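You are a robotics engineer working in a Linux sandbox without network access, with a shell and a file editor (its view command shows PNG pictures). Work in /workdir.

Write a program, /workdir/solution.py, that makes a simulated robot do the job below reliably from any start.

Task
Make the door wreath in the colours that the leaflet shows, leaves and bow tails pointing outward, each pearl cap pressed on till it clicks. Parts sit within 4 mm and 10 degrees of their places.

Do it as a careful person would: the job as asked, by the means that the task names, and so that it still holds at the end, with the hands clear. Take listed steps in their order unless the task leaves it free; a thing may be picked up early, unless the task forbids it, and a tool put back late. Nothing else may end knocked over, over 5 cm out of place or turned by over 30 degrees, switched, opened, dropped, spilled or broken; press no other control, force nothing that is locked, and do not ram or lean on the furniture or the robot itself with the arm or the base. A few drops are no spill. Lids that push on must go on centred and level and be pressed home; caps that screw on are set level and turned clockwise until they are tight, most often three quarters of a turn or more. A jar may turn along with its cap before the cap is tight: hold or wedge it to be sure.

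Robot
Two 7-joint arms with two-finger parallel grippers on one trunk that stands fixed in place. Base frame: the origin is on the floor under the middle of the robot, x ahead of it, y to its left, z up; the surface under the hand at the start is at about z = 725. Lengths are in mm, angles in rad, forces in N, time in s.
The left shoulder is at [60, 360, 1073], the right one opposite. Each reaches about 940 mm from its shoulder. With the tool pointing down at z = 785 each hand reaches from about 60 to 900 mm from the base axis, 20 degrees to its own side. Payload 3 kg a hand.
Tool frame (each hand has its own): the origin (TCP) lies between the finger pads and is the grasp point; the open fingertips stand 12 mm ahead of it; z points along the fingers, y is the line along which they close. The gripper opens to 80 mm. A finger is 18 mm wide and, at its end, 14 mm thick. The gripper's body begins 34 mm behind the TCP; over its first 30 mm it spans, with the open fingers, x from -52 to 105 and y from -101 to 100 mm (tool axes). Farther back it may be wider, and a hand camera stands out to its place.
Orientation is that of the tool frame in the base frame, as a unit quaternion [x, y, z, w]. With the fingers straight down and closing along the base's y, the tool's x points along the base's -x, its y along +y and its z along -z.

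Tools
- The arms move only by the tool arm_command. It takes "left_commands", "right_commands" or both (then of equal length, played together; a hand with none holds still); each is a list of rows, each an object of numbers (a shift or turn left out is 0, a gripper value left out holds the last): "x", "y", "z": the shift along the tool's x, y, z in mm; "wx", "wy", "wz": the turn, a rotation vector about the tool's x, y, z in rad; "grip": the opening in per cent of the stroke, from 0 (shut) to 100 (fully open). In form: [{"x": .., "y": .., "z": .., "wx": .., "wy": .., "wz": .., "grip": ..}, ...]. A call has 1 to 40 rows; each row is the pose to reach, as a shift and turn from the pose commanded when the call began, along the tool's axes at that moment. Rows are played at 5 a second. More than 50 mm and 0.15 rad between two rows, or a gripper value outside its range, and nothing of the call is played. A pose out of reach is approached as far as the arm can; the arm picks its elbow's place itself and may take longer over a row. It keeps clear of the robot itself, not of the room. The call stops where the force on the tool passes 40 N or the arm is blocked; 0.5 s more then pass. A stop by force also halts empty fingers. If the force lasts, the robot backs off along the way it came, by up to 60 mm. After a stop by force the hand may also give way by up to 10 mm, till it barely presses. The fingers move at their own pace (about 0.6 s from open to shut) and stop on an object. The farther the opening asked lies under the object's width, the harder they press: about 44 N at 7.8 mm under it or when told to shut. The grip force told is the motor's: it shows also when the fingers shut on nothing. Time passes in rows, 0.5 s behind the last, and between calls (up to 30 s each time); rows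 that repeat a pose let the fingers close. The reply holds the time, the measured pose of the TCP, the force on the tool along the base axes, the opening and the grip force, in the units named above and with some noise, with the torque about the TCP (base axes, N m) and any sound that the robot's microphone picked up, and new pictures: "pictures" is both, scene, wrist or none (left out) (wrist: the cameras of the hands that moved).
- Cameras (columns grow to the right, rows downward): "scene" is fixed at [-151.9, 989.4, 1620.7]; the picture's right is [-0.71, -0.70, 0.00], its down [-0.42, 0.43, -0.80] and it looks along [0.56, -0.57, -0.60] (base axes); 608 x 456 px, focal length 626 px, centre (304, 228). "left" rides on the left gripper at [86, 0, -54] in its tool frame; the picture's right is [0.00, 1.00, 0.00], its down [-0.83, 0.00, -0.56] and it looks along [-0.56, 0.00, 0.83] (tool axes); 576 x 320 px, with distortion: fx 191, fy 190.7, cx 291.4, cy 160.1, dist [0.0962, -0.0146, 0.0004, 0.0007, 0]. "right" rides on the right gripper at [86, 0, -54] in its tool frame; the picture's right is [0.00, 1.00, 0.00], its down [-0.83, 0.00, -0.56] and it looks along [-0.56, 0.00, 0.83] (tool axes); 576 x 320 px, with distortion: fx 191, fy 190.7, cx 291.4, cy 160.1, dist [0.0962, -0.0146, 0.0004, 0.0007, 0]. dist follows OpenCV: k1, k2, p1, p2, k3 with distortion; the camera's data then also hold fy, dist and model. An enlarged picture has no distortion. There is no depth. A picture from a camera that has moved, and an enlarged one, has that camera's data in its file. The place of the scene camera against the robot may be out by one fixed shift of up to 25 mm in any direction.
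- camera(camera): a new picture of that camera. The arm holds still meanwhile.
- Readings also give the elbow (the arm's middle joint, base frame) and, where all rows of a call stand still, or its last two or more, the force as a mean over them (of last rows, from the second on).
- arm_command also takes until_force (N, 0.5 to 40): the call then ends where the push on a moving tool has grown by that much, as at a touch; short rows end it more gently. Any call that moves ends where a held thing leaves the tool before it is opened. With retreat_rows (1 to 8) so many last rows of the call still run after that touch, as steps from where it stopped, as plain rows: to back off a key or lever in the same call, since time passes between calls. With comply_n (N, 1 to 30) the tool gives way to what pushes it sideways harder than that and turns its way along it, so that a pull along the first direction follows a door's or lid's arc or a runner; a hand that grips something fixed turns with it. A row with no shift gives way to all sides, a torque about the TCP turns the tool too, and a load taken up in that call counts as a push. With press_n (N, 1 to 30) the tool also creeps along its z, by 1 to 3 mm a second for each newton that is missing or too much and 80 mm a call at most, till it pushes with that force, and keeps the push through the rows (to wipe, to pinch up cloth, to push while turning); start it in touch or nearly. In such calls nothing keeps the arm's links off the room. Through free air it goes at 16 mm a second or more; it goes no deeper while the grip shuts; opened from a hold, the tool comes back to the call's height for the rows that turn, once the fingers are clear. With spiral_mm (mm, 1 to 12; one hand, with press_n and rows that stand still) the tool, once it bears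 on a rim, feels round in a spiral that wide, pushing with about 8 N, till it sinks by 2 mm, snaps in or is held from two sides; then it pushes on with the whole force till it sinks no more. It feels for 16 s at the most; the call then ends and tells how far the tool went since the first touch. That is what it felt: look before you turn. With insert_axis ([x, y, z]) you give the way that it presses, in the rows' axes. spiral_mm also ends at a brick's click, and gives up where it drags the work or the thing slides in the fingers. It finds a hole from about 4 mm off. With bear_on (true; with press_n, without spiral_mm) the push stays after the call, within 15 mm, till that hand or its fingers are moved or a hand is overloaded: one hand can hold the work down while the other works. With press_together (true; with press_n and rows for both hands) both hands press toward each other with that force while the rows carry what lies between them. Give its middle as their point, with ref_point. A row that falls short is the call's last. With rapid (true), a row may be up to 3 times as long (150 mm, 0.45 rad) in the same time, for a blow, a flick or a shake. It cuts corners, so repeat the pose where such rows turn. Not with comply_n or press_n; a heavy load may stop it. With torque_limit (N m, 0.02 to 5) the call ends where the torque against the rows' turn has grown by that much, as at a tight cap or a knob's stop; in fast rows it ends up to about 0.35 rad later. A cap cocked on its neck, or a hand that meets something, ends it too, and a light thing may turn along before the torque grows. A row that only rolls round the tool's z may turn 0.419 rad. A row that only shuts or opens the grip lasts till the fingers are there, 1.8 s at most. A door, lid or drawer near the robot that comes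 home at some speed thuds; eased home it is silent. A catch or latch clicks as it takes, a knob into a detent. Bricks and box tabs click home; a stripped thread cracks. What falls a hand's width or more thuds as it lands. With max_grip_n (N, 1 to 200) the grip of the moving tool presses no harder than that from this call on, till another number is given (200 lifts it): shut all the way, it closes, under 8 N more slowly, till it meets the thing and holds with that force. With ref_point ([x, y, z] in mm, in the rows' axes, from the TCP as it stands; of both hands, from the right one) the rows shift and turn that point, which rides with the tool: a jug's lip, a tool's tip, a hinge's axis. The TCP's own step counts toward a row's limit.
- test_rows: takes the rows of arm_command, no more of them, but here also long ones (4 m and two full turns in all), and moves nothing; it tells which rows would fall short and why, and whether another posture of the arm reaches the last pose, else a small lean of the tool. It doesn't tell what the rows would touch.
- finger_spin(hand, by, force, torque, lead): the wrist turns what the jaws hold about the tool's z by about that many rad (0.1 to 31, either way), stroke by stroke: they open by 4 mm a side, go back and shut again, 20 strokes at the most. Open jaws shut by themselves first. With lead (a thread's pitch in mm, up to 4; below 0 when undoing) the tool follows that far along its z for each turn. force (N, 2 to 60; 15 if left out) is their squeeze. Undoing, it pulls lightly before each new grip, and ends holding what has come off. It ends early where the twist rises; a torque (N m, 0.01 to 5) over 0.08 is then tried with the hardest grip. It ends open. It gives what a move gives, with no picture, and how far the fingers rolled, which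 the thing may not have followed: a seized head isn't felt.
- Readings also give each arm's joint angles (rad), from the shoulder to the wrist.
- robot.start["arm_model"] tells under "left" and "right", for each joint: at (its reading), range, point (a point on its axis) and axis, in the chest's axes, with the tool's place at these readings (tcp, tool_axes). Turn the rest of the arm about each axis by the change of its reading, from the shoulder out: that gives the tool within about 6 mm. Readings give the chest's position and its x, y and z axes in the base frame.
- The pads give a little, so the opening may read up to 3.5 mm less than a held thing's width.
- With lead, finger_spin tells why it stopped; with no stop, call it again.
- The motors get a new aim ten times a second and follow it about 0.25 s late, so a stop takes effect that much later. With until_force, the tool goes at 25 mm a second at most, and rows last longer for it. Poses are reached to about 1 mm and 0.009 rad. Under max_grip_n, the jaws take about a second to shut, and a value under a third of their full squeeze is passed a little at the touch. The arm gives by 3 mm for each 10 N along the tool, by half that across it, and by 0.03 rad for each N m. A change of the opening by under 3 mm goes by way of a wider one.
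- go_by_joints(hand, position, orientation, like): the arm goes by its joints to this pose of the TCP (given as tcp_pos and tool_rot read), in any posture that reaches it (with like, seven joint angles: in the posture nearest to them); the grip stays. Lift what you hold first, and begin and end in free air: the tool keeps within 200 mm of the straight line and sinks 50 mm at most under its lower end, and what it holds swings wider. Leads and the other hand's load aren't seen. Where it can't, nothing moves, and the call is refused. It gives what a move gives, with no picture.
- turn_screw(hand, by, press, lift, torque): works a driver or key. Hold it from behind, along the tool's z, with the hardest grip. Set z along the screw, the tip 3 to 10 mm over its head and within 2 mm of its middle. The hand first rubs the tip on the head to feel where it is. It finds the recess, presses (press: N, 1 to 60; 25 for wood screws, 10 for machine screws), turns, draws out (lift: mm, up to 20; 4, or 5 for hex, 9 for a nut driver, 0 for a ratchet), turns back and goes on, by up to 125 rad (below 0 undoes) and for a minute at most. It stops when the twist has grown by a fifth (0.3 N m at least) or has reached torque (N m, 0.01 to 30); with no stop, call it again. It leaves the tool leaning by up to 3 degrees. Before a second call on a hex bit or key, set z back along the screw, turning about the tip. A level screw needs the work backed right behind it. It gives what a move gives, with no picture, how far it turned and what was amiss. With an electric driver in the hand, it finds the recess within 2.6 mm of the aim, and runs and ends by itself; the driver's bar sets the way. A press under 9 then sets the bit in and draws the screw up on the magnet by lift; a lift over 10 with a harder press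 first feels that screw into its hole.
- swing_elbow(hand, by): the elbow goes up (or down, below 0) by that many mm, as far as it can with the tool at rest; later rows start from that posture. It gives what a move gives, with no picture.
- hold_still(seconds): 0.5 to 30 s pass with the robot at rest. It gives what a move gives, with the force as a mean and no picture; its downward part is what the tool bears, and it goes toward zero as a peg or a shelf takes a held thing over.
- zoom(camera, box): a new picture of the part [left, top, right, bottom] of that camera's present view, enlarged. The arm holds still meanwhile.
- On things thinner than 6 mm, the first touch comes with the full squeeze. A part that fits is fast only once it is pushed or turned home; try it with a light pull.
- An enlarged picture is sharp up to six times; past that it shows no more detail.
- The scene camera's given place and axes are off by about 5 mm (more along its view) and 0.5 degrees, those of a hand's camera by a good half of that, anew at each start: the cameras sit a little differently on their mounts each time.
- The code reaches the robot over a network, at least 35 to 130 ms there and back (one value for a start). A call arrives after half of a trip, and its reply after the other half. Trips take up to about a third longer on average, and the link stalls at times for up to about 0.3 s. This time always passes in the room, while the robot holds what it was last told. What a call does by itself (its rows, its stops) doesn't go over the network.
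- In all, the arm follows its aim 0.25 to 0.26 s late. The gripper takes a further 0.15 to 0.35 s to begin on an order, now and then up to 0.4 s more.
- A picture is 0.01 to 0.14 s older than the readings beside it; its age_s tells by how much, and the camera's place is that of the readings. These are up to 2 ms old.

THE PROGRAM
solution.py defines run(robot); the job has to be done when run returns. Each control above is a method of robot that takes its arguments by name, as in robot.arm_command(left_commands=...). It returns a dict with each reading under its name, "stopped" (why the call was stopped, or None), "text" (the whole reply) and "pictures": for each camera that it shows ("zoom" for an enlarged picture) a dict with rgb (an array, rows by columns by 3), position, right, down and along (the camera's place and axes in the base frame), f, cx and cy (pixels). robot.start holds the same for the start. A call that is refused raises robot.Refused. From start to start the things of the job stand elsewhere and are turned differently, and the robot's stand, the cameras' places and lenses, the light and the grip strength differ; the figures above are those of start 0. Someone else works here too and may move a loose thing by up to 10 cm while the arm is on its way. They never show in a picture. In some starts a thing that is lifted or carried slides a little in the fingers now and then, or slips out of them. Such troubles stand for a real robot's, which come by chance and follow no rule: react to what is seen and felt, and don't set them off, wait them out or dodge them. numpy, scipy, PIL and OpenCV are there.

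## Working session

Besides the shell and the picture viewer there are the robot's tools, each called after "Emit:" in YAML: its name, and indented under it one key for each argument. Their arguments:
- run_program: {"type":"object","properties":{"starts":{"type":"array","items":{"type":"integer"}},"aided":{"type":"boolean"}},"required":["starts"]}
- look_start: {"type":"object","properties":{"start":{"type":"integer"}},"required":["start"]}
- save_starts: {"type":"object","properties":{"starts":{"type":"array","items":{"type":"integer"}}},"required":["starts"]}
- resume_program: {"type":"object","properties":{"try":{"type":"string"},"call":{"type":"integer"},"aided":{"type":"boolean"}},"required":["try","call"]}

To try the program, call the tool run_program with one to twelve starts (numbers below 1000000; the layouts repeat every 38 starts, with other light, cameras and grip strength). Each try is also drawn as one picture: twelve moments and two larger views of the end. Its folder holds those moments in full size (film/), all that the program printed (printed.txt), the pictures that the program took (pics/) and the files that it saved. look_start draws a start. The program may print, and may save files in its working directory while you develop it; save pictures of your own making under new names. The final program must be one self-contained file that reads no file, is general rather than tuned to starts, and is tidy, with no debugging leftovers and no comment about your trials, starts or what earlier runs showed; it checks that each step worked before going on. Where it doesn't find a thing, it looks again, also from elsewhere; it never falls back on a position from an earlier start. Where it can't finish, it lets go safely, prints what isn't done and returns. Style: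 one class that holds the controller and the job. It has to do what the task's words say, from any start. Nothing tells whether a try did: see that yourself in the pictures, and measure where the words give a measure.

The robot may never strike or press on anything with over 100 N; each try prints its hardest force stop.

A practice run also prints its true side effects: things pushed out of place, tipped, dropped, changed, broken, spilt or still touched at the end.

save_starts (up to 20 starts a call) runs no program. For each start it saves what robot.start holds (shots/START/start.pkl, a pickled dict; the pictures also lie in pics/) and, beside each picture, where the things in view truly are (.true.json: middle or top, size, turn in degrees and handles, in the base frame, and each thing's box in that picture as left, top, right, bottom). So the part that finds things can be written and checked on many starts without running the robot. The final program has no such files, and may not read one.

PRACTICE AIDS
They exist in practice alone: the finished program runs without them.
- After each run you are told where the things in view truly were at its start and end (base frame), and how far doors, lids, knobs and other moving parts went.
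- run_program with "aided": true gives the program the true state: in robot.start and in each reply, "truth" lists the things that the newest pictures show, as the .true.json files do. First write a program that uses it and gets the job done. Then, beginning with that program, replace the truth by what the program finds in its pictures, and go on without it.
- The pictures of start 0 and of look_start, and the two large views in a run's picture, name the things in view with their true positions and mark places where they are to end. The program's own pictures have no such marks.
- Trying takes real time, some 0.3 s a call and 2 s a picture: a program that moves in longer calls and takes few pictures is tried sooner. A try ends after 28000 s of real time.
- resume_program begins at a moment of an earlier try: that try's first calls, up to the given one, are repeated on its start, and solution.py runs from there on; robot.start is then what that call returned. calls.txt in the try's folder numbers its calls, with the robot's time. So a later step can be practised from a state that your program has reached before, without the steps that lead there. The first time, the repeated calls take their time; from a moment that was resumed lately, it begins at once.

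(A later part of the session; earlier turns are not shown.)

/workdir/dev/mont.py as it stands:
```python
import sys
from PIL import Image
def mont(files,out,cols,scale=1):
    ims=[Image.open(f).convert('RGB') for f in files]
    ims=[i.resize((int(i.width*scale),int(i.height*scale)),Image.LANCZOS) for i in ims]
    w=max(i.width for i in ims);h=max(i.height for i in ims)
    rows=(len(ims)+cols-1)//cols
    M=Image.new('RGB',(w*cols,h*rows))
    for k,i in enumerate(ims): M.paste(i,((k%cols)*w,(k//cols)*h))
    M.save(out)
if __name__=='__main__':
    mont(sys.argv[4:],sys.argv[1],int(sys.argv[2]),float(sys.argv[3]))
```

Emit:
run_program:
  starts: [7,8,9,10,11,12,14,16]
  aided: true

```text
start 7: the program ran to its end; ended at 2234 s after 1423 calls; force stops 0; side effects: none; picture: runs/027_start7/film.png
truly, at the start (base frame, mm): wreath ring middle [648.0, 136.0, 741.0], turned -92.0 degrees; pink blossom middle [581.0, 415.0, 741.0], turned 23.0 degrees; leaf sprig middle [864.0, -188.0, 733.0], turned 63.0 degrees; yellow blossom middle [444.0, 614.0, 733.0], turned 156.0 degrees; leaf sprig middle [615.0, -218.0, 741.0], turned 139.0 degrees; purple blossom middle [673.0, 311.0, 741.0], turned 161.0 degrees; leaf sprig middle [536.0, -266.0, 740.0], turned 54.0 degrees; purple blossom middle [724.0, 397.0, 741.0], turned -15.0 degrees; leaf sprig middle [744.0, -385.0, 733.0], turned -103.0 degrees; yellow blossom middle [703.0, 624.0, 733.0], turned 38.0 degrees; leaf sprig middle [771.0, -26.0, 733.0], turned 97.0 degrees; pink blossom middle [828.0, 406.0, 733.0], turned -95.0 degrees; leaf sprig middle [391.0, -68.0, 733.0], turned 128.0 degrees; ribbon bow middle [525.0, -181.0, 748.0], turned -113.0 degrees; pearl cap middle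 [647.0, 396.0, 742.0], turned -92.0 degrees; pearl cap middle [664.0, 694.0, 734.0], turned -93.0 degrees
truly, at the end (base frame, mm): wreath ring middle [650.0, 155.0, 741.0], turned -95.0 degrees; pink blossom middle [581.0, 240.0, 747.0], turned 5.0 degrees; leaf sprig middle [535.0, 217.0, 752.0], turned 60.0 degrees; yellow blossom middle [652.0, 57.0, 747.0], turned 40.0 degrees; leaf sprig middle [601.0, 44.0, 752.0], turned 162.0 degrees; purple blossom middle [731.0, 192.0, 747.0], turned 141.0 degrees; leaf sprig middle [620.0, 274.0, 752.0], turned 8.0 degrees; purple blossom middle [724.0, 106.0, 747.0], turned -31.0 degrees; leaf sprig middle [718.0, 243.0, 752.0], turned -43.0 degrees; yellow blossom middle [667.0, 252.0, 747.0], turned 12.0 degrees; leaf sprig middle [527.0, 114.0, 752.0], turned 111.0 degrees; pink blossom middle [568.0, 83.0, 747.0], turned -133.0 degrees; leaf sprig middle [703.0, 59.0, 752.0], turned -146.0 degrees; ribbon bow middle [521.0, 166.0, 754.0], turned -95.0 degrees; pearl cap middle [723.0, 106.0, 759.0], turned -29.0 degrees; pearl cap middle [581.0, 240.0, 759.0], turned -147.0 degrees
green leaf: dropped on purpose
pink blossom: it isn't where it was
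pink blossom: dropped on purpose
yellow blossom: dropped on purpose
white pearl: dropped on purpose
white pearl: it isn't where it was
white pearl: dropped on purpose
white pearl: dropped on purpose
red bow: dropped on purpose
The wreath is done.

start 8: the program ran to its end; ended at 2255 s after 1378 calls; force stops 0; side effects: none; picture: runs/027_start8/film.png
truly, at the start (base frame, mm): wreath ring middle [642.0, 96.0, 741.0], turned -88.0 degrees; pink blossom middle [760.0, 598.0, 733.0], turned -132.0 degrees; leaf sprig middle [875.0, -309.0, 733.0], turned -138.0 degrees; yellow blossom middle [574.0, 615.0, 733.0], turned -153.0 degrees; leaf sprig middle [854.0, -400.0, 733.0], turned 113.0 degrees; purple blossom middle [806.0, 402.0, 741.0], turned 156.0 degrees; leaf sprig middle [857.0, -23.0, 733.0], turned -159.0 degrees; purple blossom middle [667.0, 431.0, 741.0], turned -112.0 degrees; leaf sprig middle [784.0, -408.0, 733.0], turned 14.0 degrees; yellow blossom middle [854.0, 321.0, 733.0], turned 1.0 degrees; leaf sprig middle [718.0, -112.0, 741.0], turned 97.0 degrees; pink blossom middle [445.0, 313.0, 733.0], turned -138.0 degrees; leaf sprig middle [623.0, -66.0, 733.0], turned -2.0 degrees; ribbon bow middle [559.0, -278.0, 748.0], turned -109.0 degrees; pearl cap middle [653.0, 332.0, 742.0], turned 155.0 degrees; pearl cap middle [843.0, 498.0, 734.0], turned 85.0 degrees
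truly, at the end (base frame, mm): wreath ring middle [667.0, 65.0, 741.0], turned -90.0 degrees; pink blossom middle [591.0, -13.0, 747.0], turned 172.0 degrees; leaf sprig middle [726.0, 159.0, 752.0], turned -38.0 degrees; yellow blossom middle [675.0, 164.0, 747.0], turned 138.0 degrees; leaf sprig middle [628.0, -50.0, 752.0], turned 168.0 degrees; purple blossom middle [744.0, 22.0, 747.0], turned 95.0 degrees; leaf sprig middle [728.0, -27.0, 752.0], turned -141.0 degrees; purple blossom middle [744.0, 109.0, 747.0], turned -94.0 degrees; leaf sprig middle [546.0, 116.0, 752.0], turned 65.0 degrees; yellow blossom middle [676.0, -32.0, 747.0], turned -77.0 degrees; leaf sprig middle [547.0, 13.0, 752.0], turned 116.0 degrees; pink blossom middle [590.0, 143.0, 747.0], turned -170.0 degrees; leaf sprig middle [626.0, 181.0, 752.0], turned 13.0 degrees; ribbon bow middle [537.0, 64.0, 754.0], turned -90.0 degrees; pearl cap middle [592.0, -13.0, 759.0], turned 122.0 degrees; pearl cap middle [744.0, 23.0, 759.0], turned 68.0 degrees
green leaf: dropped on purpose
pink blossom: it slipped in the fingers
yellow blossom: dropped on purpose
yellow blossom: the grip is 0 mm wide
purple blossom: dropped on purpose
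white pearl: dropped on purpose
white pearl: dropped on purpose
white pearl: it doesn't go in
white pearl: dropped on purpose
red bow: dropped on purpose
The wreath is done.

start 9: the program ran to its end; ended at 4461 s after 3126 calls; force stops 1, the hardest at 40 N; side effects: none; picture: runs/027_start9/film.png
truly, at the start (base frame, mm): wreath ring middle [657.0, 131.0, 741.0], turned -90.0 degrees; pink blossom middle [892.0, 550.0, 733.0], turned 131.0 degrees; leaf sprig middle [765.0, -56.0, 738.0], turned -64.0 degrees; yellow blossom middle [619.0, 375.0, 741.0], turned -167.0 degrees; leaf sprig middle [562.0, -302.0, 741.0], turned 135.0 degrees; purple blossom middle [822.0, 465.0, 733.0], turned -2.0 degrees; leaf sprig middle [520.0, -20.0, 740.0], turned 156.0 degrees; purple blossom middle [611.0, 457.0, 741.0], turned -12.0 degrees; leaf sprig middle [422.0, 88.0, 733.0], turned -10.0 degrees; yellow blossom middle [723.0, 322.0, 741.0], turned 117.0 degrees; leaf sprig middle [770.0, -148.0, 737.0], turned 42.0 degrees; pink blossom middle [418.0, 318.0, 733.0], turned 19.0 degrees; leaf sprig middle [548.0, -410.0, 733.0], turned -158.0 degrees; ribbon bow middle [773.0, -232.0, 748.0], turned -175.0 degrees; pearl cap middle [457.0, 381.0, 734.0], turned 117.0 degrees; pearl cap middle [559.0, 656.0, 734.0], turned 25.0 degrees
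truly, at the end (base frame, mm): wreath ring middle [679.0, 103.0, 741.0], turned -92.0 degrees; pink blossom middle [606.0, 185.0, 747.0], turned 67.0 degrees; leaf sprig middle [644.0, 221.0, 752.0], turned 11.0 degrees; yellow blossom middle [691.0, 201.0, 747.0], turned -165.0 degrees; leaf sprig middle [635.0, -10.0, 752.0], turned 165.0 degrees; purple blossom middle [758.0, 145.0, 747.0], turned -35.0 degrees; leaf sprig middle [743.0, 194.0, 752.0], turned -41.0 degrees; purple blossom middle [754.0, 58.0, 747.0], turned -88.0 degrees; leaf sprig middle [561.0, 160.0, 752.0], turned 62.0 degrees; yellow blossom middle [684.0, 6.0, 747.0], turned 161.0 degrees; leaf sprig middle [557.0, 57.0, 752.0], turned 114.0 degrees; pink blossom middle [601.0, 29.0, 747.0], turned -10.0 degrees; leaf sprig middle [736.0, 9.0, 752.0], turned -144.0 degrees; ribbon bow middle [550.0, 108.0, 754.0], turned -92.0 degrees; pearl cap middle [582.0, 167.0, 754.0], turned 134.0 degrees; pearl cap middle [757.0, 144.0, 759.0], turned -81.0 degrees
green leaf: the grip is 0 mm wide
green leaf: dropped on purpose
pink blossom: dropped on purpose
pink blossom: it slipped in the fingers
yellow blossom: dropped on purpose
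yellow blossom: the grip is 0 mm wide
purple blossom: it isn't where it was
purple blossom: it isn't where it was
white pearl: dropped on purpose
white pearl: it isn't where it was
white pearl: dropped on purpose
white pearl: it isn't where it was
white pearl: it isn't where it was
white pearl: it isn't where it was
white pearl: it isn't where it was
white pearl: it isn't where it was
white pearl: it isn't where it was
white pearl: it isn't where it was
white pearl: it isn't where it was
white pearl: it isn't where it was
white pearl: it isn't where it was
white pearl: it isn't where it was
white pearl: it isn't where it was
white pearl: it isn't where it was
white pearl: it isn't where it was
white pearl: it isn't where it was
white pearl: it isn't where it was
white pearl: it isn't where it was
white pearl: it isn't where it was
white pearl: it isn't where it was
red bow: dropped on purpose
red bow: the grip is 0 mm wide
white pearl: none is in sight
white pearl: it isn't where it was
white pearl: it isn't where it was
white pearl: it isn't where it was
white pearl: it isn't where it was
white pearl: it isn't where it was
white pearl: it isn't where it was
white pearl: it isn't where it was
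white pearl: it isn't where it was
white pearl: it isn't where it was
white pearl: it isn't where it was
white pearl: it isn't where it was
Not done: white pearl

start 10: the program ran to its end; ended at 5249 s after 3557 calls; force stops 0; side effects: none; picture: runs/027_start10/film.png
truly, at the start (base frame, mm): wreath ring middle [493.0, 138.0, 741.0], turned 103.0 degrees; pink blossom middle [619.0, 671.0, 733.0], turned -57.0 degrees; leaf sprig middle [768.0, -73.0, 739.0], turned -99.0 degrees; yellow blossom middle [512.0, 651.0, 733.0], turned 27.0 degrees; leaf sprig middle [819.0, -144.0, 733.0], turned 131.0 degrees; purple blossom middle [765.0, 408.0, 741.0], turned 101.0 degrees; leaf sprig middle [434.0, -78.0, 733.0], turned -177.0 degrees; purple blossom middle [642.0, 415.0, 741.0], turned 117.0 degrees; leaf sprig middle [574.0, -90.0, 741.0], turned 57.0 degrees; yellow blossom middle [797.0, 208.0, 733.0], turned 89.0 degrees; leaf sprig middle [338.0, -90.0, 733.0], turned 49.0 degrees; pink blossom middle [409.0, 477.0, 733.0], turned -134.0 degrees; leaf sprig middle [761.0, 64.0, 733.0], turned 2.0 degrees; ribbon bow middle [909.0, -194.0, 740.0], turned 163.0 degrees; pearl cap middle [400.0, 410.0, 734.0], turned 162.0 degrees; pearl cap middle [615.0, 328.0, 742.0], turned 138.0 degrees
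truly, at the end (base frame, mm): wreath ring middle [503.0, 143.0, 741.0], turned 101.0 degrees; pink blossom middle [563.0, 233.0, 747.0], turned -58.0 degrees; leaf sprig middle [631.0, 114.0, 752.0], turned -105.0 degrees; yellow blossom middle [476.0, 237.0, 747.0], turned -56.0 degrees; leaf sprig middle [427.0, 222.0, 752.0], turned 49.0 degrees; purple blossom middle [435.0, 85.0, 747.0], turned 100.0 degrees; leaf sprig middle [564.0, 36.0, 752.0], turned -157.0 degrees; purple blossom middle [420.0, 171.0, 747.0], turned 105.0 degrees; leaf sprig middle [461.0, 40.0, 752.0], turned 152.0 degrees; yellow blossom middle [512.0, 44.0, 747.0], turned 24.0 degrees; leaf sprig middle [522.0, 263.0, 752.0], turned -2.0 degrees; pink blossom middle [592.0, 79.0, 747.0], turned -101.0 degrees; leaf sprig middle [612.0, 214.0, 752.0], turned -54.0 degrees; ribbon bow middle [631.0, 166.0, 754.0], turned 101.0 degrees; pearl cap middle [592.0, 79.0, 759.0], turned -143.0 degrees; pearl cap middle [512.0, 45.0, 759.0], turned -96.0 degrees
green leaf: dropped on purpose
green leaf: it slipped in the fingers
pink blossom: dropped on purpose
yellow blossom: dropped on purpose
yellow blossom: it slipped in the fingers
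purple blossom: it slipped in the fingers
white pearl: dropped on purpose
white pearl: dropped on purpose
white pearl: dropped on purpose
white pearl: it isn't where it was
white pearl: it doesn't seem to be home
white pearl: the grip is 0 mm wide
white pearl: it isn't where it was
white pearl: it isn't where it was
white pearl: it isn't where it was
white pearl: it isn't where it was
white pearl: it isn't where it was
white pearl: it isn't where it was
white pearl: it isn't where it was
red bow: dropped on purpose
white pearl: it isn't where it was
white pearl: it doesn't seem to be home
white pearl: it isn't where it was
white pearl: it isn't where it was
white pearl: none is in sight
white pearl: it isn't where it was
white pearl: it isn't where it was
white pearl: it isn't where it was
white pearl: it isn't where it was
white pearl: it isn't where it was
white pearl: it isn't where it was
white pearl: it isn't where it was
white pearl: it isn't where it was
white pearl: it isn't where it was
white pearl: it isn't where it was
white pearl: it isn't where it was
white pearl: it isn't where it was
white pearl: it isn't where it was
white pearl: it isn't where it was
white pearl: it isn't where it was
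white pearl: it isn't where it was
white pearl: it isn't where it was
white pearl: it isn't where it was
white pearl: it isn't where it was
white pearl: it isn't where it was
white pearl: it isn't where it was
white pearl: it isn't where it was
white pearl: it isn't where it was
Not done: white pearl

start 11: the program ran to its end; ended at 2210 s after 1408 calls; force stops 0; side effects: none; picture: runs/027_start11/film.png
truly, at the start (base frame, mm): wreath ring middle [678.0, 75.0, 741.0], turned -98.0 degrees; pink blossom middle [527.0, 440.0, 741.0], turned -20.0 degrees; leaf sprig middle [781.0, -369.0, 733.0], turned 143.0 degrees; yellow blossom middle [698.0, 597.0, 733.0], turned -147.0 degrees; leaf sprig middle [556.0, -338.0, 741.0], turned -67.0 degrees; purple blossom middle [796.0, 291.0, 735.0], turned -123.0 degrees; leaf sprig middle [573.0, -151.0, 741.0], turned -140.0 degrees; purple blossom middle [885.0, 395.0, 733.0], turned 126.0 degrees; leaf sprig middle [812.0, -219.0, 733.0], turned 87.0 degrees; yellow blossom middle [755.0, 389.0, 741.0], turned -63.0 degrees; leaf sprig middle [395.0, 30.0, 733.0], turned -53.0 degrees; pink blossom middle [418.0, 220.0, 733.0], turned 106.0 degrees; leaf sprig middle [667.0, -373.0, 737.0], turned 11.0 degrees; ribbon bow middle [660.0, -226.0, 748.0], turned 148.0 degrees; pearl cap middle [612.0, 426.0, 742.0], turned 26.0 degrees; pearl cap middle [536.0, 606.0, 734.0], turned 24.0 degrees
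truly, at the end (base frame, mm): wreath ring middle [644.0, 63.0, 741.0], turned -99.0 degrees; pink blossom middle [581.0, 153.0, 747.0], turned -60.0 degrees; leaf sprig middle [622.0, 184.0, 752.0], turned 4.0 degrees; yellow blossom middle [638.0, -34.0, 747.0], turned -145.0 degrees; leaf sprig middle [533.0, 133.0, 752.0], turned 55.0 degrees; purple blossom middle [727.0, 95.0, 747.0], turned -163.0 degrees; leaf sprig middle [689.0, -37.0, 752.0], turned -150.0 degrees; purple blossom middle [713.0, 9.0, 747.0], turned 86.0 degrees; leaf sprig middle [517.0, 31.0, 752.0], turned 107.0 degrees; yellow blossom middle [668.0, 159.0, 747.0], turned -52.0 degrees; leaf sprig middle [718.0, 146.0, 752.0], turned -47.0 degrees; pink blossom middle [556.0, -2.0, 747.0], turned 103.0 degrees; leaf sprig middle [586.0, -44.0, 752.0], turned 158.0 degrees; ribbon bow middle [516.0, 84.0, 754.0], turned -99.0 degrees; pearl cap middle [557.0, -2.0, 759.0], turned 20.0 degrees; pearl cap middle [726.0, 95.0, 759.0], turned -64.0 degrees
green leaf: dropped on purpose
pink blossom: dropped on purpose
purple blossom: dropped on purpose
white pearl: it isn't where it was
white pearl: it slipped in the fingers
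white pearl: dropped on purpose
white pearl: dropped on purpose
white pearl: it slipped in the fingers
white pearl: dropped on purpose
red bow: dropped on purpose
The wreath is done.

start 12: the program crashed; ended at 974 s after 582 calls; force stops 0; side effects: none; picture: runs/027_start12/film.png
truly, at the start (base frame, mm): wreath ring middle [671.0, 79.0, 741.0], turned -91.0 degrees; pink blossom middle [451.0, 550.0, 733.0], turned -151.0 degrees; leaf sprig middle [806.0, -134.0, 733.0], turned 17.0 degrees; yellow blossom middle [757.0, 538.0, 739.0], turned 77.0 degrees; leaf sprig middle [776.0, -219.0, 737.0], turned 89.0 degrees; purple blossom middle [790.0, 259.0, 738.0], turned 104.0 degrees; leaf sprig middle [696.0, -432.0, 733.0], turned 83.0 degrees; purple blossom middle [436.0, 458.0, 733.0], turned 159.0 degrees; leaf sprig middle [507.0, -94.0, 733.0], turned 121.0 degrees; yellow blossom middle [596.0, 410.0, 741.0], turned -159.0 degrees; leaf sprig middle [397.0, -37.0, 733.0], turned -38.0 degrees; pink blossom middle [666.0, 331.0, 741.0], turned -180.0 degrees; leaf sprig middle [737.0, -340.0, 742.0], turned 144.0 degrees; ribbon bow middle [610.0, -197.0, 748.0], turned -133.0 degrees; pearl cap middle [876.0, 356.0, 734.0], turned -42.0 degrees; pearl cap middle [783.0, 397.0, 742.0], turned -166.0 degrees
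truly, at the end (base frame, mm): wreath ring middle [671.0, 79.0, 741.0], turned -91.0 degrees; pink blossom middle [595.0, 3.0, 747.0], turned 171.0 degrees; leaf sprig middle [633.0, 196.0, 752.0], turned 12.0 degrees; yellow blossom middle [678.0, -17.0, 747.0], turned 42.0 degrees; leaf sprig middle [730.0, -14.0, 752.0], turned -142.0 degrees; purple blossom middle [782.0, 177.0, 733.0], turned 98.0 degrees; leaf sprig middle [552.0, 133.0, 752.0], turned 63.0 degrees; purple blossom middle [436.0, 458.0, 733.0], turned 159.0 degrees; leaf sprig middle [629.0, -35.0, 752.0], turned 166.0 degrees; yellow blossom middle [682.0, 178.0, 747.0], turned -164.0 degrees; leaf sprig middle [733.0, 171.0, 752.0], turned -40.0 degrees; pink blossom middle [597.0, 160.0, 747.0], turned -173.0 degrees; leaf sprig middle [550.0, 31.0, 752.0], turned 115.0 degrees; ribbon bow middle [610.0, -197.0, 748.0], turned -133.0 degrees; pearl cap middle [876.0, 356.0, 734.0], turned -42.0 degrees; pearl cap middle [783.0, 397.0, 742.0], turned -166.0 degrees
e fingers

During handling of the above exception, another exception occurred:

Traceback (most recent call last):
  File "solution.py", line 1706, in run
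    WreathMaker(robot).make_wreath()
    ~~~~~~~~~~~~~~~~~~~~~~~~~~~~~~^^
  File "solution.py", line 1694, in make_wreath
    self.fill_places()
    ~~~~~~~~~~~~~~~~^^
  File "solution.py", line 1688, in fill_places
    self.attempt(f"{colour} {KINDS[colour]}", self.get_ready, lambda: self.move_a_part(colour))
    ~~~~~~~~~~~~^^^^^^^^^^^^^^^^^^^^^^^^^^^^^^^^^^^^^^^^^^^^^^^^^^^^^^^^^^^^^^^^^^^^^^^^^^^^^^^
  File "solution.py", line 1718, in <lambda>
    old = getattr(WreathMaker, name); setattr(WreathMaker, name, lambda self, *a, **k: f(old, self, *a, **k))
                                                                                       ~^^^^^^^^^^^^^^^^^^^^
  File "solution.py", line 1791, in _
    r = old(self, name, act); _t('-- #%d' % _S.n, name, r, 'clock %.0f cpu %.0f rss %d' % (self.readings['clock'], time.process_time() - _S.t0, resource.getrusage(0).ru_maxrss >> 10)); return r
  File "solution.py", line 1677, in attempt
    action()
    ~~~~~~^^
  File "solution.py", line 1789, in act
    for action in actions: action()
                           ~~~~~~^^
  File "solution.py", line 1688, in <lambda>
    self.attempt(f"{colour} {KINDS[colour]}", self.get_ready, lambda: self.move_a_part(colour))
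                                                                      ~~~~~~~~~~~~~~~~^^^^^^^^
  File "solution.py", line 1621, in move_a_part
    self.carry(part, places)
    ~~~~~~~~~~^^^^^^^^^^^^^^
  File "solution.py", line 1647, in carry
    self.insert(plan)
    ~~~~~~~~~~~^^^^^^
  File "solution.py", line 1718, in <lambda>
    old = getattr(WreathMaker, name); setattr(WreathMaker, name, lambda self, *a, **k: f(old, self, *a, **k))
                                                                                       ~^^^^^^^^^^^^^^^^^^^^
  File "solution.py", line 1800, in _
    except RuntimeError: return old(self, plan)
                                ~~~^^^^^^^^^^^^
  File "solution.py", line 1437, in insert
    hand, form, spot = plan.hand, self.held.part.form, plan.place
                                  ^^^^^^^^^^^^^^
AttributeError: 'NoneType' object has no attribute 'part'

start 14: the program ran to its end; ended at 4458 s after 3156 calls; force stops 0; side effects: none; picture: runs/027_start14/film.png
truly, at the start (base frame, mm): wreath ring middle [537.0, 133.0, 741.0], turned 92.0 degrees; pink blossom middle [837.0, 412.0, 733.0], turned -132.0 degrees; leaf sprig middle [739.0, 99.0, 733.0], turned 178.0 degrees; yellow blossom middle [623.0, 658.0, 733.0], turned -11.0 degrees; leaf sprig middle [686.0, -176.0, 748.0], turned -143.0 degrees; purple blossom middle [747.0, 326.0, 741.0], turned 88.0 degrees; leaf sprig middle [706.0, -392.0, 733.0], turned -166.0 degrees; purple blossom middle [771.0, 589.0, 738.0], turned -13.0 degrees; leaf sprig middle [821.0, -250.0, 733.0], turned -9.0 degrees; yellow blossom middle [650.0, 493.0, 741.0], turned -146.0 degrees; leaf sprig middle [851.0, -169.0, 733.0], turned -141.0 degrees; pink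 blossom middle [803.0, 250.0, 733.0], turned -2.0 degrees; leaf sprig middle [727.0, -55.0, 739.0], turned -37.0 degrees; ribbon bow middle [568.0, -234.0, 748.0], turned 29.0 degrees; pearl cap middle [469.0, 288.0, 734.0], turned 76.0 degrees; pearl cap middle [400.0, 534.0, 734.0], turned -86.0 degrees
truly, at the end (base frame, mm): wreath ring middle [534.0, 130.0, 741.0], turned 91.0 degrees; pink blossom middle [607.0, 209.0, 747.0], turned 173.0 degrees; leaf sprig middle [576.0, 15.0, 752.0], turned -166.0 degrees; yellow blossom middle [527.0, 31.0, 747.0], turned -102.0 degrees; leaf sprig middle [570.0, 246.0, 752.0], turned -11.0 degrees; purple blossom middle [458.0, 83.0, 747.0], turned 26.0 degrees; leaf sprig middle [475.0, 35.0, 752.0], turned 143.0 degrees; purple blossom middle [456.0, 171.0, 747.0], turned -24.0 degrees; leaf sprig middle [471.0, 220.0, 752.0], turned 40.0 degrees; yellow blossom middle [523.0, 227.0, 747.0], turned 161.0 degrees; leaf sprig middle [653.0, 184.0, 752.0], turned -63.0 degrees; pink blossom middle [611.0, 53.0, 747.0], turned 10.0 degrees; leaf sprig middle [655.0, 81.0, 752.0], turned -114.0 degrees; ribbon bow middle [663.0, 133.0, 754.0], turned 91.0 degrees; pearl cap middle [458.0, 84.0, 759.0], turned 15.0 degrees; pearl cap middle [456.0, 171.0, 759.0], turned -174.0 degrees
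green leaf: it slipped in the fingers
green leaf: dropped on purpose
pink blossom: dropped on purpose
pink blossom: it isn't where it was
pink blossom: it isn't where it was
pink blossom: it isn't where it was
pink blossom: it isn't where it was
pink blossom: it isn't where it was
pink blossom: it isn't where it was
pink blossom: it isn't where it was
pink blossom: it isn't where it was
pink blossom: it isn't where it was
pink blossom: it isn't where it was
pink blossom: it isn't where it was
pink blossom: it isn't where it was
pink blossom: it isn't where it was
white pearl: dropped on purpose
white pearl: it doesn't go in
white pearl: dropped on purpose
white pearl: it isn't where it was
white pearl: it isn't where it was
white pearl: it isn't where it was
white pearl: it doesn't go in
white pearl: it isn't where it was
white pearl: it isn't where it was
white pearl: it isn't where it was
white pearl: it doesn't go in
white pearl: it isn't where it was
white pearl: it isn't where it was
white pearl: it isn't where it was
red bow: dropped on purpose
pink blossom: dropped on purpose
white pearl: it isn't where it was
white pearl: it isn't where it was
white pearl: it isn't where it was
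white pearl: it isn't where it was
white pearl: it isn't where it was
white pearl: it isn't where it was
white pearl: it isn't where it was
white pearl: it slipped in the fingers
white pearl: dropped on purpose
white pearl: it isn't where it was
The wreath is done.

start 16: the program crashed; ended at 1662 s after 1054 calls; force stops 0; side effects: none; picture: runs/027_start16/film.png
truly, at the start (base frame, mm): wreath ring middle [665.0, 68.0, 741.0], turned -91.0 degrees; pink blossom middle [711.0, 428.0, 741.0], turned -19.0 degrees; leaf sprig middle [476.0, -2.0, 733.0], turned -51.0 degrees; yellow blossom middle [547.0, 334.0, 741.0], turned 33.0 degrees; leaf sprig middle [768.0, -146.0, 737.0], turned 102.0 degrees; purple blossom middle [859.0, 340.0, 733.0], turned 24.0 degrees; leaf sprig middle [503.0, -321.0, 733.0], turned 136.0 degrees; purple blossom middle [800.0, 607.0, 733.0], turned 70.0 degrees; leaf sprig middle [645.0, -176.0, 741.0], turned 90.0 degrees; yellow blossom middle [400.0, 121.0, 733.0], turned -47.0 degrees; leaf sprig middle [538.0, -110.0, 739.0], turned -39.0 degrees; pink blossom middle [640.0, 522.0, 741.0], turned 79.0 degrees; leaf sprig middle [672.0, -318.0, 741.0], turned -177.0 degrees; ribbon bow middle [742.0, -235.0, 748.0], turned -155.0 degrees; pearl cap middle [791.0, 320.0, 734.0], turned 71.0 degrees; pearl cap middle [465.0, 128.0, 734.0], turned 5.0 degrees
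truly, at the end (base frame, mm): wreath ring middle [707.0, 67.0, 741.0], turned -93.0 degrees; pink blossom middle [636.0, 150.0, 747.0], turned -54.0 degrees; leaf sprig middle [773.0, 156.0, 752.0], turned -42.0 degrees; yellow blossom middle [721.0, 164.0, 747.0], turned 14.0 degrees; leaf sprig middle [661.0, -45.0, 752.0], turned 164.0 degrees; purple blossom middle [786.0, 106.0, 747.0], turned -38.0 degrees; leaf sprig middle [590.0, 126.0, 752.0], turned 61.0 degrees; purple blossom middle [780.0, 20.0, 747.0], turned 151.0 degrees; leaf sprig middle [584.0, 24.0, 752.0], turned 112.0 degrees; yellow blossom middle [710.0, -31.0, 747.0], turned -80.0 degrees; leaf sprig middle [674.0, 185.0, 752.0], turned 10.0 degrees; pink blossom middle [626.0, -7.0, 747.0], turned 49.0 degrees; leaf sprig middle [762.0, -28.0, 752.0], turned -145.0 degrees; ribbon bow middle [742.0, -235.0, 748.0], turned -155.0 degrees; pearl cap middle [721.0, 165.0, 759.0], turned 66.0 degrees; pearl cap middle [627.0, -6.0, 759.0], turned -32.0 degrees
e fingers

During handling of the above exception, another exception occurred:

Traceback (most recent call last):
  File "solution.py", line 1706, in run
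    WreathMaker(robot).make_wreath()
    ~~~~~~~~~~~~~~~~~~~~~~~~~~~~~~^^
  File "solution.py", line 1694, in make_wreath
    self.fill_places()
    ~~~~~~~~~~~~~~~~^^
  File "solution.py", line 1688, in fill_places
    self.attempt(f"{colour} {KINDS[colour]}", self.get_ready, lambda: self.move_a_part(colour))
    ~~~~~~~~~~~~^^^^^^^^^^^^^^^^^^^^^^^^^^^^^^^^^^^^^^^^^^^^^^^^^^^^^^^^^^^^^^^^^^^^^^^^^^^^^^^
  File "solution.py", line 1718, in <lambda>
    old = getattr(WreathMaker, name); setattr(WreathMaker, name, lambda self, *a, **k: f(old, self, *a, **k))
                                                                                       ~^^^^^^^^^^^^^^^^^^^^
  File "solution.py", line 1791, in _
    r = old(self, name, act); _t('-- #%d' % _S.n, name, r, 'clock %.0f cpu %.0f rss %d' % (self.readings['clock'], time.process_time() - _S.t0, resource.getrusage(0).ru_maxrss >> 10)); return r
  File "solution.py", line 1677, in attempt
    action()
    ~~~~~~^^
  File "solution.py", line 1789, in act
    for action in actions: action()
                           ~~~~~~^^
  File "solution.py", line 1688, in <lambda>
    self.attempt(f"{colour} {KINDS[colour]}", self.get_ready, lambda: self.move_a_part(colour))
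                                                                      ~~~~~~~~~~~~~~~~^^^^^^^^
  File "solution.py", line 1621, in move_a_part
    self.carry(part, places)
    ~~~~~~~~~~^^^^^^^^^^^^^^
  File "solution.py", line 1647, in carry
    self.insert(plan)
    ~~~~~~~~~~~^^^^^^
  File "solution.py", line 1718, in <lambda>
    old = getattr(WreathMaker, name); setattr(WreathMaker, name, lambda self, *a, **k: f(old, self, *a, **k))
                                                                                       ~^^^^^^^^^^^^^^^^^^^^
  File "solution.py", line 1800, in _
    except RuntimeError: return old(self, plan)
                                ~~~^^^^^^^^^^^^
  File "solution.py", line 1437, in insert
    hand, form, spot = plan.hand, self.held.part.form, plan.place
                                  ^^^^^^^^^^^^^^
AttributeError: 'NoneType' object has no attribute 'part'
```

```bash
cd /workdir; sed -i 's/^    except RuntimeError: return old(self, plan)$/    except RuntimeError:\n        if not self.held: raise\n        return old(self, plan)/' dev/trace.py; python dev/sm.py 027/7 027/8 027/11 027/12 027/16 | sed -e "s/dropped on purpose/D/g; s/ SURVEY/ S/g; s/it isn't where it was/GONE/g" | tr '|' '\n' | grep -E "plain|D|RING|GONE|!| S " | cut -c1-200
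```

```text
027_start7 15 plain; #1423 clearing the hands True clock 2234 cpu 118 rss 343
gre #131 l5 leafs,708,38,744,r123,60 !#145 D 
 gre S L16:.57 #198 lRELAY c17.1 t43/57 P17:.54 P18:.52 
 pin #401 l2 P65:.28 P66:.00 !#406 GONE 
 pin #413 l2 pinkb,586,68,751,r83,35 !#427 D 
 pin S #480 l2 i 
 yel #530 l4 yellow,685,36,762,r112,61 !#542 D 
 yel S #595 l4 c2.2 t41/20 i 
 whi #729 l2  !#741 D 
 whi S L129:.58 L130:.00 !#799 GONE 
 whi S #853 l2 i H135:.55 H136:.55 H137:.62/2.7 H138:.43 H139:.12p* 
 whi #911 l-2 pearl,484,164,734,r152,79 !#923 D 
 whi S #977 lRELAY c5.4 t15/45 
 whi NONE RING-5.0/35.0 R166:.71/3.0 
 whi #1046 lRELAY c14.8 t10/15 RING5.0/25.0 
 whi #1083 l6 pearl,749,42,734,r130,95 !#1095 D 
 whi S L176:.00 L177:.00 NONE RING-1.0/35.0 R179:.74/3.2 
 red #1239 r0 ribbon,607,156,740,r29,180 !#1252 D 
 red S #1307 lRELAY c32.3 t10/10 
027_start8 16 plain; #1378 clearing the hands True clock 2255 cpu 110 rss 321
gre #126 r1 leafs,499,17,733,r152,23 !#138 D 
 gre S #191 r1 i 
 pin #322 r-2 !#334 it slipped in the fingers 
 pin S #388 r-2 ip 
 yel #448 l4 c3.4 t0/0 yellow,647,30,740,r68,34 !#461 D 
 yel S #513 lRELAY c8.4 t10/24 !#522 the grip is 0 mm wide 
 yel #554 lRELAY c10.2 t10/28 RING3.0/35.0 
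 yel #574 lRELAY c7.1 t10/2 RING7.0/35.0 
 pur #644 l-6 purple,744,130,762,r110,43 !#656 D 
 pur S #709 lRELAY c4.0 t6/40 
 whi #798 l-4  !#810 D 
 whi S #862 lRELAY c17.1 t10/10 
 whi #972 l-2  !#984 D 
 whi S #1037 l-2 i !#1064 it doesn't go in 
 whi #1105 l6 pearl,761,23,756,r115,57 !#1117 D 
 whi S #1170 lRELAY c4.0 t0/30 
 red #1253 r0 ribbon,564,31,855,r95,5 !#1265 D 
 red <thud> S #1318 rRELAY c11.0 t45/40
027_start11 18 plain; #1408 clearing the hands True clock 2210 cpu 113 rss 330
gre #203 r3 leafs,595,-73,733,r165,23 !#216 D 
 gre S #269 l3 i 
 pin #354 l-2 pinkb,602,165,757,r107,49 !#366 D 
 pin S #419 lRELAY c9.5 t22/28 
 pur #539 l6 purple,777,53,747,r116,0 !#552 D 
 pur S #605 l6 i 
 whi #631 r4 P105:.33 P106:.00 !#637 GONE 
 whi #703 l-2 !#714 it slipped in the fingers 
 whi S #767 l-2 ip* 
 whi #795 l2 pearl,570,-52,734,r159,79 !#807 D 
 whi S #860 rRELAY c13.9 t10/10 
 whi #929 l-6 pearl,775,142,734,r130,94 !#941 D 
 whi S NONE RING1.0/35.0 R154:.72/2.6 
 whi #1033 lRELAY c5.1 t30/45 <thud> Q#1041 !#1044 it slipped in the fingers 
 whi S #1097 lRELAY c4.5 t28/45 
 whi #1147 l6  !#1159 D 
 whi S #1212 l6 ip* 
 red #1244 r0 ribbon,620,64,740,r10,180 !#1257 D 
 red S #1310 lRELAY c32.1 t10/10 
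027_start12 10 plain; #565 yellow blossom True clock 943 cpu 36 rss 322
 gre #180 r1 leafs,602,81,749,r55,90 !#192 D 
 gre S #245 lRELAY c14.5 t21/64 
 yel #421 l4 yellow,649,44,733,r37,180 !#434 D 
 yel S #487 lRELAY c32.5 t10/10 
027_start16 13 plain; #1035 white pearl True clock 1623 cpu 78 rss 321
gre #101 l-5 leafs,741,183,733,r145,23 !#113 D 
 gre S #166 l-5 ipp 
 pin #327 l-2 pinkb,574,169,743,r128,45 !#339 D 
 pin S #392 lRELAY c7.1 t10/35 !#400 the grip is 9 mm wide 
 pin #431 lRELAY c11.1 t10/31 RING5.0/35.0 R66:.69/3.3 
 yel #522 l-4 yellow,676,115,742,r72,46 !#534 D 
 yel S NONE RING-5.0/35.0 
 pur #657 l6 Q#665 !#668 it slipped in the fingers 
 pur S #721 l6 i 
 whi #745 l-4  !#757 D 
 whi S #809 lRELAY c3.9 t29/30 
 whi #861 l-4  !#873 D 
 whi S L133:.00 L134:.51 L135:.00 !#929 GONE 
 whi S #982 r2 ip*
```

```bash
cd /workdir; python dev/sm.py 027/9 027/10 027/14 | sed -e "s/dropped on purpose/D/g; s/ SURVEY/ S/g; s/it isn't where it was/GONE/g" | tr '|' '\n' | grep -E "plain|D|RING|GONE|!| S " | cut -c1-160 | awk '/GONE/{n++; if(n>3) next} !/GONE/{n=0} {print}'
```

```text
027_start9 13 plain; #3126 clearing the hands True clock 4461 cpu 285 rss 321
gre #101 lRELAY c14.3 t22/68 !#110 the grip is 0 mm wide 
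 gre #242 l5 leafs,690,25,744,r115,33 !#254 D 
 gre S #307 r5 i 
 pin #426 l-2 pinkb,559,226,742,r128,43 !#439 D 
 pin S #493 lRELAY c13.0 t10/37 F40#501 !#505 it slipped in the fingers 
 pin S #564 lRELAY c17.7 t10/10 RING5.0/35.0 
 pin #586 r-2 DRAW ip 
 yel #618 l4 yellow,666,17,758,r88,57 !#631 D 
 yel S #687 l-4 i 
 yel #712 lRELAY c16.5 t30/30 !#722 the grip is 0 mm wide 
 pur #755 l-6 P109:.31 P110:.00 !#759 GONE 
 pur L118:.23 #796 lRELAY c4.1 t13/45 P120:.28 P121:.07 !#801 GONE 
 whi #890 l-2 pearl,583,167,754,r104,134 !#903 D 
 whi S L147:.00 L148:.00 L149:.00 !#960 GONE 
 whi S #1015 l-2 i R155:.59p* 
 whi #1073 l6 pearl,763,50,759,r111,2 !#1085 D 
 whi S L173:.59 L174:.00 L175:.00 !#1143 GONE 
 whi S L177:.00 L178:.00 L179:.00 !#1201 GONE 
 whi S L181:.00 L182:.00 L183:.00 !#1259 GONE 
 whi S #1545 l-6 ip* 
 whi L208:.00 L209:.00 L210:.00 !#1579 GONE 
 whi S L212:.00 L213:.00 L214:.00 !#1636 GONE 
 whi S L216:.00 L217:.00 L218:.00 !#1694 GONE 
 red S #2265 r0 ribbon,553,119,852,r114,3 !#2277 D 
 red <thud> S #2332 lRELAY c32.2 t10/10 
 red #2397 rRELAY c11.5 t30/55 !#2406 the grip is 0 mm wide 
 whi !#2489 none is in sight 
 whi S L303:.00 L304:.00 L305:.00 !#2546 GONE 
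 whi S L307:.00 L308:.00 L309:.00 !#2603 GONE 
 whi S L311:.00 L312:.00 L313:.00 !#2661 GONE 
027_start10 12 plain; #3557 clearing the hands True clock 5249 cpu 311 rss 326
gre #130 l-5 leafs,419,-12,733,r176,23 !#144 D 
 gre S #197 l-5 ip 
 gre #249 l3 Q#257 !#260 it slipped in the fingers 
 gre S #313 lRELAY c23.6 t5/5 DRAW 
 pin #460 l2 pinkb,533,187,734,r52,4 !#474 D 
 pin S #528 rRELAY c5.1 t10/5 
 yel #601 l-4 yellow,497,17,744,r125,49 !#613 D 
 yel S NONE RING3.0/35.0 
 yel #686 rRELAY c4.7 t22/9 Q#695 !#698 it slipped in the fingers 
 yel S #752 r-4 i 
 pur #806 l-6 Q#814 !#817 it slipped in the fingers 
 pur S #871 r6 i 
 whi #922 l-4 pearl,567,146,734,r68,79 !#934 D 
 whi S NONE RING-3.0/35.0 
 whi #1100 l4 pearl,467,247,756,r114,104 !#1114 D 
 whi S #1168 l4 ipp* 
 whi #1232 l-6 pearl,455,90,756,r84,63 !#1244 D 
 whi S L171:.32 L172:.41 L173:.49 !#1301 GONE 
 whi S #1356 l-6 i H179:.61/2.8 H180:.59 H181:.44 H182:.62/2.8ppp C185:.43 !#1384 it doesn't seem to be home 
 whi #1390 rRELAY c4.4 t5/35 !#1399 the grip is 0 mm wide 
 whi L189:.17 L190:.32 L191:.22 !#1409 GONE 
 whi S L193:.00 L194:.00 L195:.00 !#1467 GONE 
 whi S L197:.00 L198:.42 L199:.00 !#1524 GONE 
 whi S #1810 lRELAY c4.3 t7/30 
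 red #1849 l0 ribbon,674,142,744,r155,38 !#1862 D 
 red S #1917 l0 DRAW i 
 whi L246:.56 L247:.00 L248:.46 !#1960 GONE 
 whi S #2013 l-6 ippp !#2043 it doesn't seem to be home 
 whi L259:.34 L260:.20 L261:.20 !#2074 GONE 
 whi S L263:.00 L264:.00 L265:.00 !#2132 GONE 
 whi S L267:.50 #2190 l2 c2.1 t46/5 i R272:.58p* 
 whi !#2213 none is in sight 
 whi S L276:.00 L277:.00 L278:.00 !#2270 GONE 
 whi S L280:.18 L281:.41 L282:.20 !#2329 GONE 
 whi S L284:.00 L285:.00 L286:.00 !#2387 GONE 
 che S C327:.44 C329:.24 
 whi L335:.00 L336:.00 L337:.00 !#2921 GONE 
 whi S L339:.00 L340:.00 L341:.00 !#2978 GONE 
 whi S L343:.17 L344:.40 L345:.19 !#3037 GONE 
027_start14 11 plain; #3156 clearing the hands True clock 4458 cpu 258 rss 324
gre #153 rRELAY c18.7 t10/10 Q#162 !#165 it slipped in the fingers 
 gre S #219 r3 i 
 gre #269 r5 leafs,459,217,739,r126,44 !#282 D 
 gre S #337 r5 ip 
 pin #393 l-2 pinkb,578,33,777,r101,7 !#405 D 
 pin S L59:.23 L60:.29 L61:.33 !#462 GONE 
 pin S #518 l2 ip 
 pin L70:.22 L71:.33 L72:.27 !#549 GONE 
 pin S L74:.26 L75:.30 L76:.26 !#607 GONE 
 pin S L78:.28 L79:.22 L80:.34 !#665 GONE 
 yel S #1240 l4 i 
 whi #1343 r4 pearl,527,211,758,r84,55 !#1358 D 
 whi S #1414 l4 ippp !#1450 it doesn't go in 
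 whi #1599 r-6 pearl,470,98,756,r86,141 !#1612 D 
 whi S L198:.00 L199:.00 L200:.00 !#1670 GONE 
 whi S L202:.29 L203:.43 L204:.47 !#1729 GONE 
 whi S L206:.00 L207:.00 L208:.00 !#1786 GONE 
 whi S #1840 l-6 i !#1867 it doesn't go in 
 whi L219:.00 L220:.00 L221:.00 !#1882 GONE 
 whi S L223:.41 L224:.24 L225:.49 !#1940 GONE 
 whi S L227:.00 L228:.00 L229:.00 !#1997 GONE 
 whi S #2051 l-6 i !#2078 it doesn't go in 
 whi L240:.00 L241:.00 L242:.00 !#2093 GONE 
 whi S L244:.18 L245:.40 L246:.41 !#2152 GONE 
 whi S L248:.44 L249:.27 L250:.49 !#2209 GONE 
 red S #2262 l0 ribbon,681,139,744,r132,35 !#2277 D 
 red S #2333 l0 i 
 pin #2373 l-2 c2.6 t47/20 pinkb,584,12,770,r124,37 !#2387 D 
 pin S #2440 l-2 i 
 whi L287:.00 L288:.00 L289:.00 !#2470 GONE 
 whi S L291:.00 L292:.00 L293:.00 !#2526 GONE 
 whi S L295:.30 L296:.32 L297:.41 !#2586 GONE 
 whi S #2869 l-2 ip* 
 whi #2899 rRELAY c14.8 t16/39 !#2915 it slipped in the fingers 
 whi S #2969 lRELAY c5.1 t14/41 
 whi #2991 l-6 pearl,469,89,759,r88,2 !#3003 D 
 whi S L333:.00 L334:.00 L335:.40 !#3059 GONE 
 whi S #3115 r-6 ip* 
```

```bash
cd /workdir; grep -E "locate" runs/027_start9/trace.txt | sed -n '/fit 147/,/fit 214/p' | cut -c1-110 | awk 'NR%3==1' | head -14; echo; grep -E "locate" runs/027_start10/trace.txt | sed -n '/fit 171/,/fit 283/p' | cut -c1-150 | grep -v q0.00 | head -24; python dev/mont.py dev/m1.png 1 0.8 runs/027_start10/fits/173_locate.jpg runs/027_start10/fits/191_locate.jpg runs/027_start14/fits/204_locate.jpg runs/027_start14/fits/061_locate.jpg
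```

```text
  fit 147 locate white [591.8 170.6 737. ] q0.00
  fit 151 locate white [507.4 489.8 737. ] q0.96 [511.3 491.4 729.3] y13 t34 low 725.2 
  fit 173 locate white [774.2  53.7 737. ] q0.59 [775.5  47.3 731.1] y-32 t70 low 723.9 
  fit 177 locate white [626.  196.7 737. ] q0.00
  fit 181 locate white [625.6 198.9 737. ] q0.00
  fit 185 locate white [637.7 812.6 737. ] q0.23 [637.5 800.1 719.4] y-98 t0 low 719.4 
  fit 189 locate white [772.9  42.  737. ] q0.58 [771.2  58.  731.8] y83 t66 low 724.9 
  fit 193 locate white [619.6  15.8 737. ] q0.00
  fit 197 locate white [590.7 166.3 737. ] q0.00
  fit 201 locate white [754.1  57.1 757.9] q0.97 [763.1  49.8 749.9] y-108 t0 low 749.9  truth-fit [0.1 0.2 0.
  fit 210 locate white [772.9  42.1 737. ] q0.00
  fit 214 locate white [625.4 199.2 737. ] q0.00

  fit 171 locate white [463.3  86.5 737. ] q0.32 [458.   94.8 725. ] y-75 t0 low 725.0 
  fit 172 locate white [463.3  86.5 737. ] q0.41 [456.1  91.8 737.9] y-55 t0 low 737.9  truth-fit [-0.9 -1.7  9.1] y76.0 t63
  fit 173 locate white [463.3  86.5 737. ] q0.49 [458.8  69.4 741.2] y-102 t84 low 732.5 
  fit 175 locate white [742.2 573.8 737. ] q1.00 [739.9 575.3 733.4] y-138 t0 low 733.4 
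  fit 186 locate white [437.   87.8 757.9] q1.00 [436.2  79.6 752.3] y82 t50 low 746.6 
  fit 189 locate white [636.6 811.6 737. ] q0.17 [630.8 813.  730.4] y94 t0 low 730.4 
  fit 190 locate white [636.6 811.6 737. ] q0.32 [650.9 808.5 744.2] y-86 t83 low 735.5 
  fit 191 locate white [636.6 811.6 737. ] q0.22 [643.8 825.8 729.8] y37 t57 low 723.6 
  fit 198 locate white [446.4  68.4 737. ] q0.42 [457.   70.8 727.2] y-123 t0 low 727.2 
  fit 217 locate white [437.   87.8 757.9] q1.00 [445.7  90.3 751.1] y-161 t57 low 744.8  truth-fit [ 0.2  0.  -0. ] y84.0 t59
  fit 220 locate red [ 915.  -198.5  737. ] q0.90 [ 904.8 -209.6  736.7] y-17 t1 low 724.6  truth-fit [-0.4 -0.1  0.3] y163.0 t0
  fit 223 locate red [696.6  27.8 742.2] q0.92 [697.7  26.3 737.5] y30 t16 low 725.2  truth-fit [-0.4  0.5 -0.7] y-150.0 t17
  fit 227 locate red [671.  143.2 737. ] q0.94 [658.2 137.8 743.8] y-75 t37 low 725.6  truth-fit [-0.2 -0.2 -0.2] y104.0 t38
  fit 246 locate white [446.2  67.9 737. ] q0.56 [443.6  63.7 732.9] y-44 t98 low 722.7 
  fit 248 locate white [446.2  67.9 737. ] q0.46 [436.   67.6 744.4] y-96 t173 low 726.3 
  fit 250 locate white [441.9 -78.3 737. ] q1.00 [441.7 -76.6 725.4] y-96 t0 low 725.4  truth-fit [-0.5 -0.4 -0.4] y142.0 t0
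  fit 257 locate white [437.   86.7 757.9] q0.89 [436.9  87.  751.5] y-20 t0 low 751.5  truth-fit [ 0.1  0.2 -0.5] y133.0 t0
  fit 258 locate white [437.   86.7 757.9] q0.97 [436.9  87.2 750.3] y-40 t0 low 750.3  truth-fit [ 0.2 -0.1 -0.3] y133.0 t0
  fit 259 locate white [636.4 812.1 737. ] q0.34 [646.  809.4 733.1] y-84 t87 low 724.1 
  fit 260 locate white [636.4 812.1 737. ] q0.20 [645.3 818.5 726.7] y122 t0 low 726.7 
  fit 261 locate white [636.4 812.1 737. ] q0.20 [650.1 818.3 726.9] y-126 t0 low 726.9 
  fit 267 locate white [449.9  67.2 737. ] q0.50 [445.7  66.  743.8] y140 t82 low 735.2 
  fit 268 locate white [449.9  67.2 737. ] q0.97 [430.3  72.6 751.2] y104 t42 low 746.2 
  fit 280 locate white [634.4 810.4 737. ] q0.18 [631.2 813.1 731.2] y103 t0 low 731.2 
```

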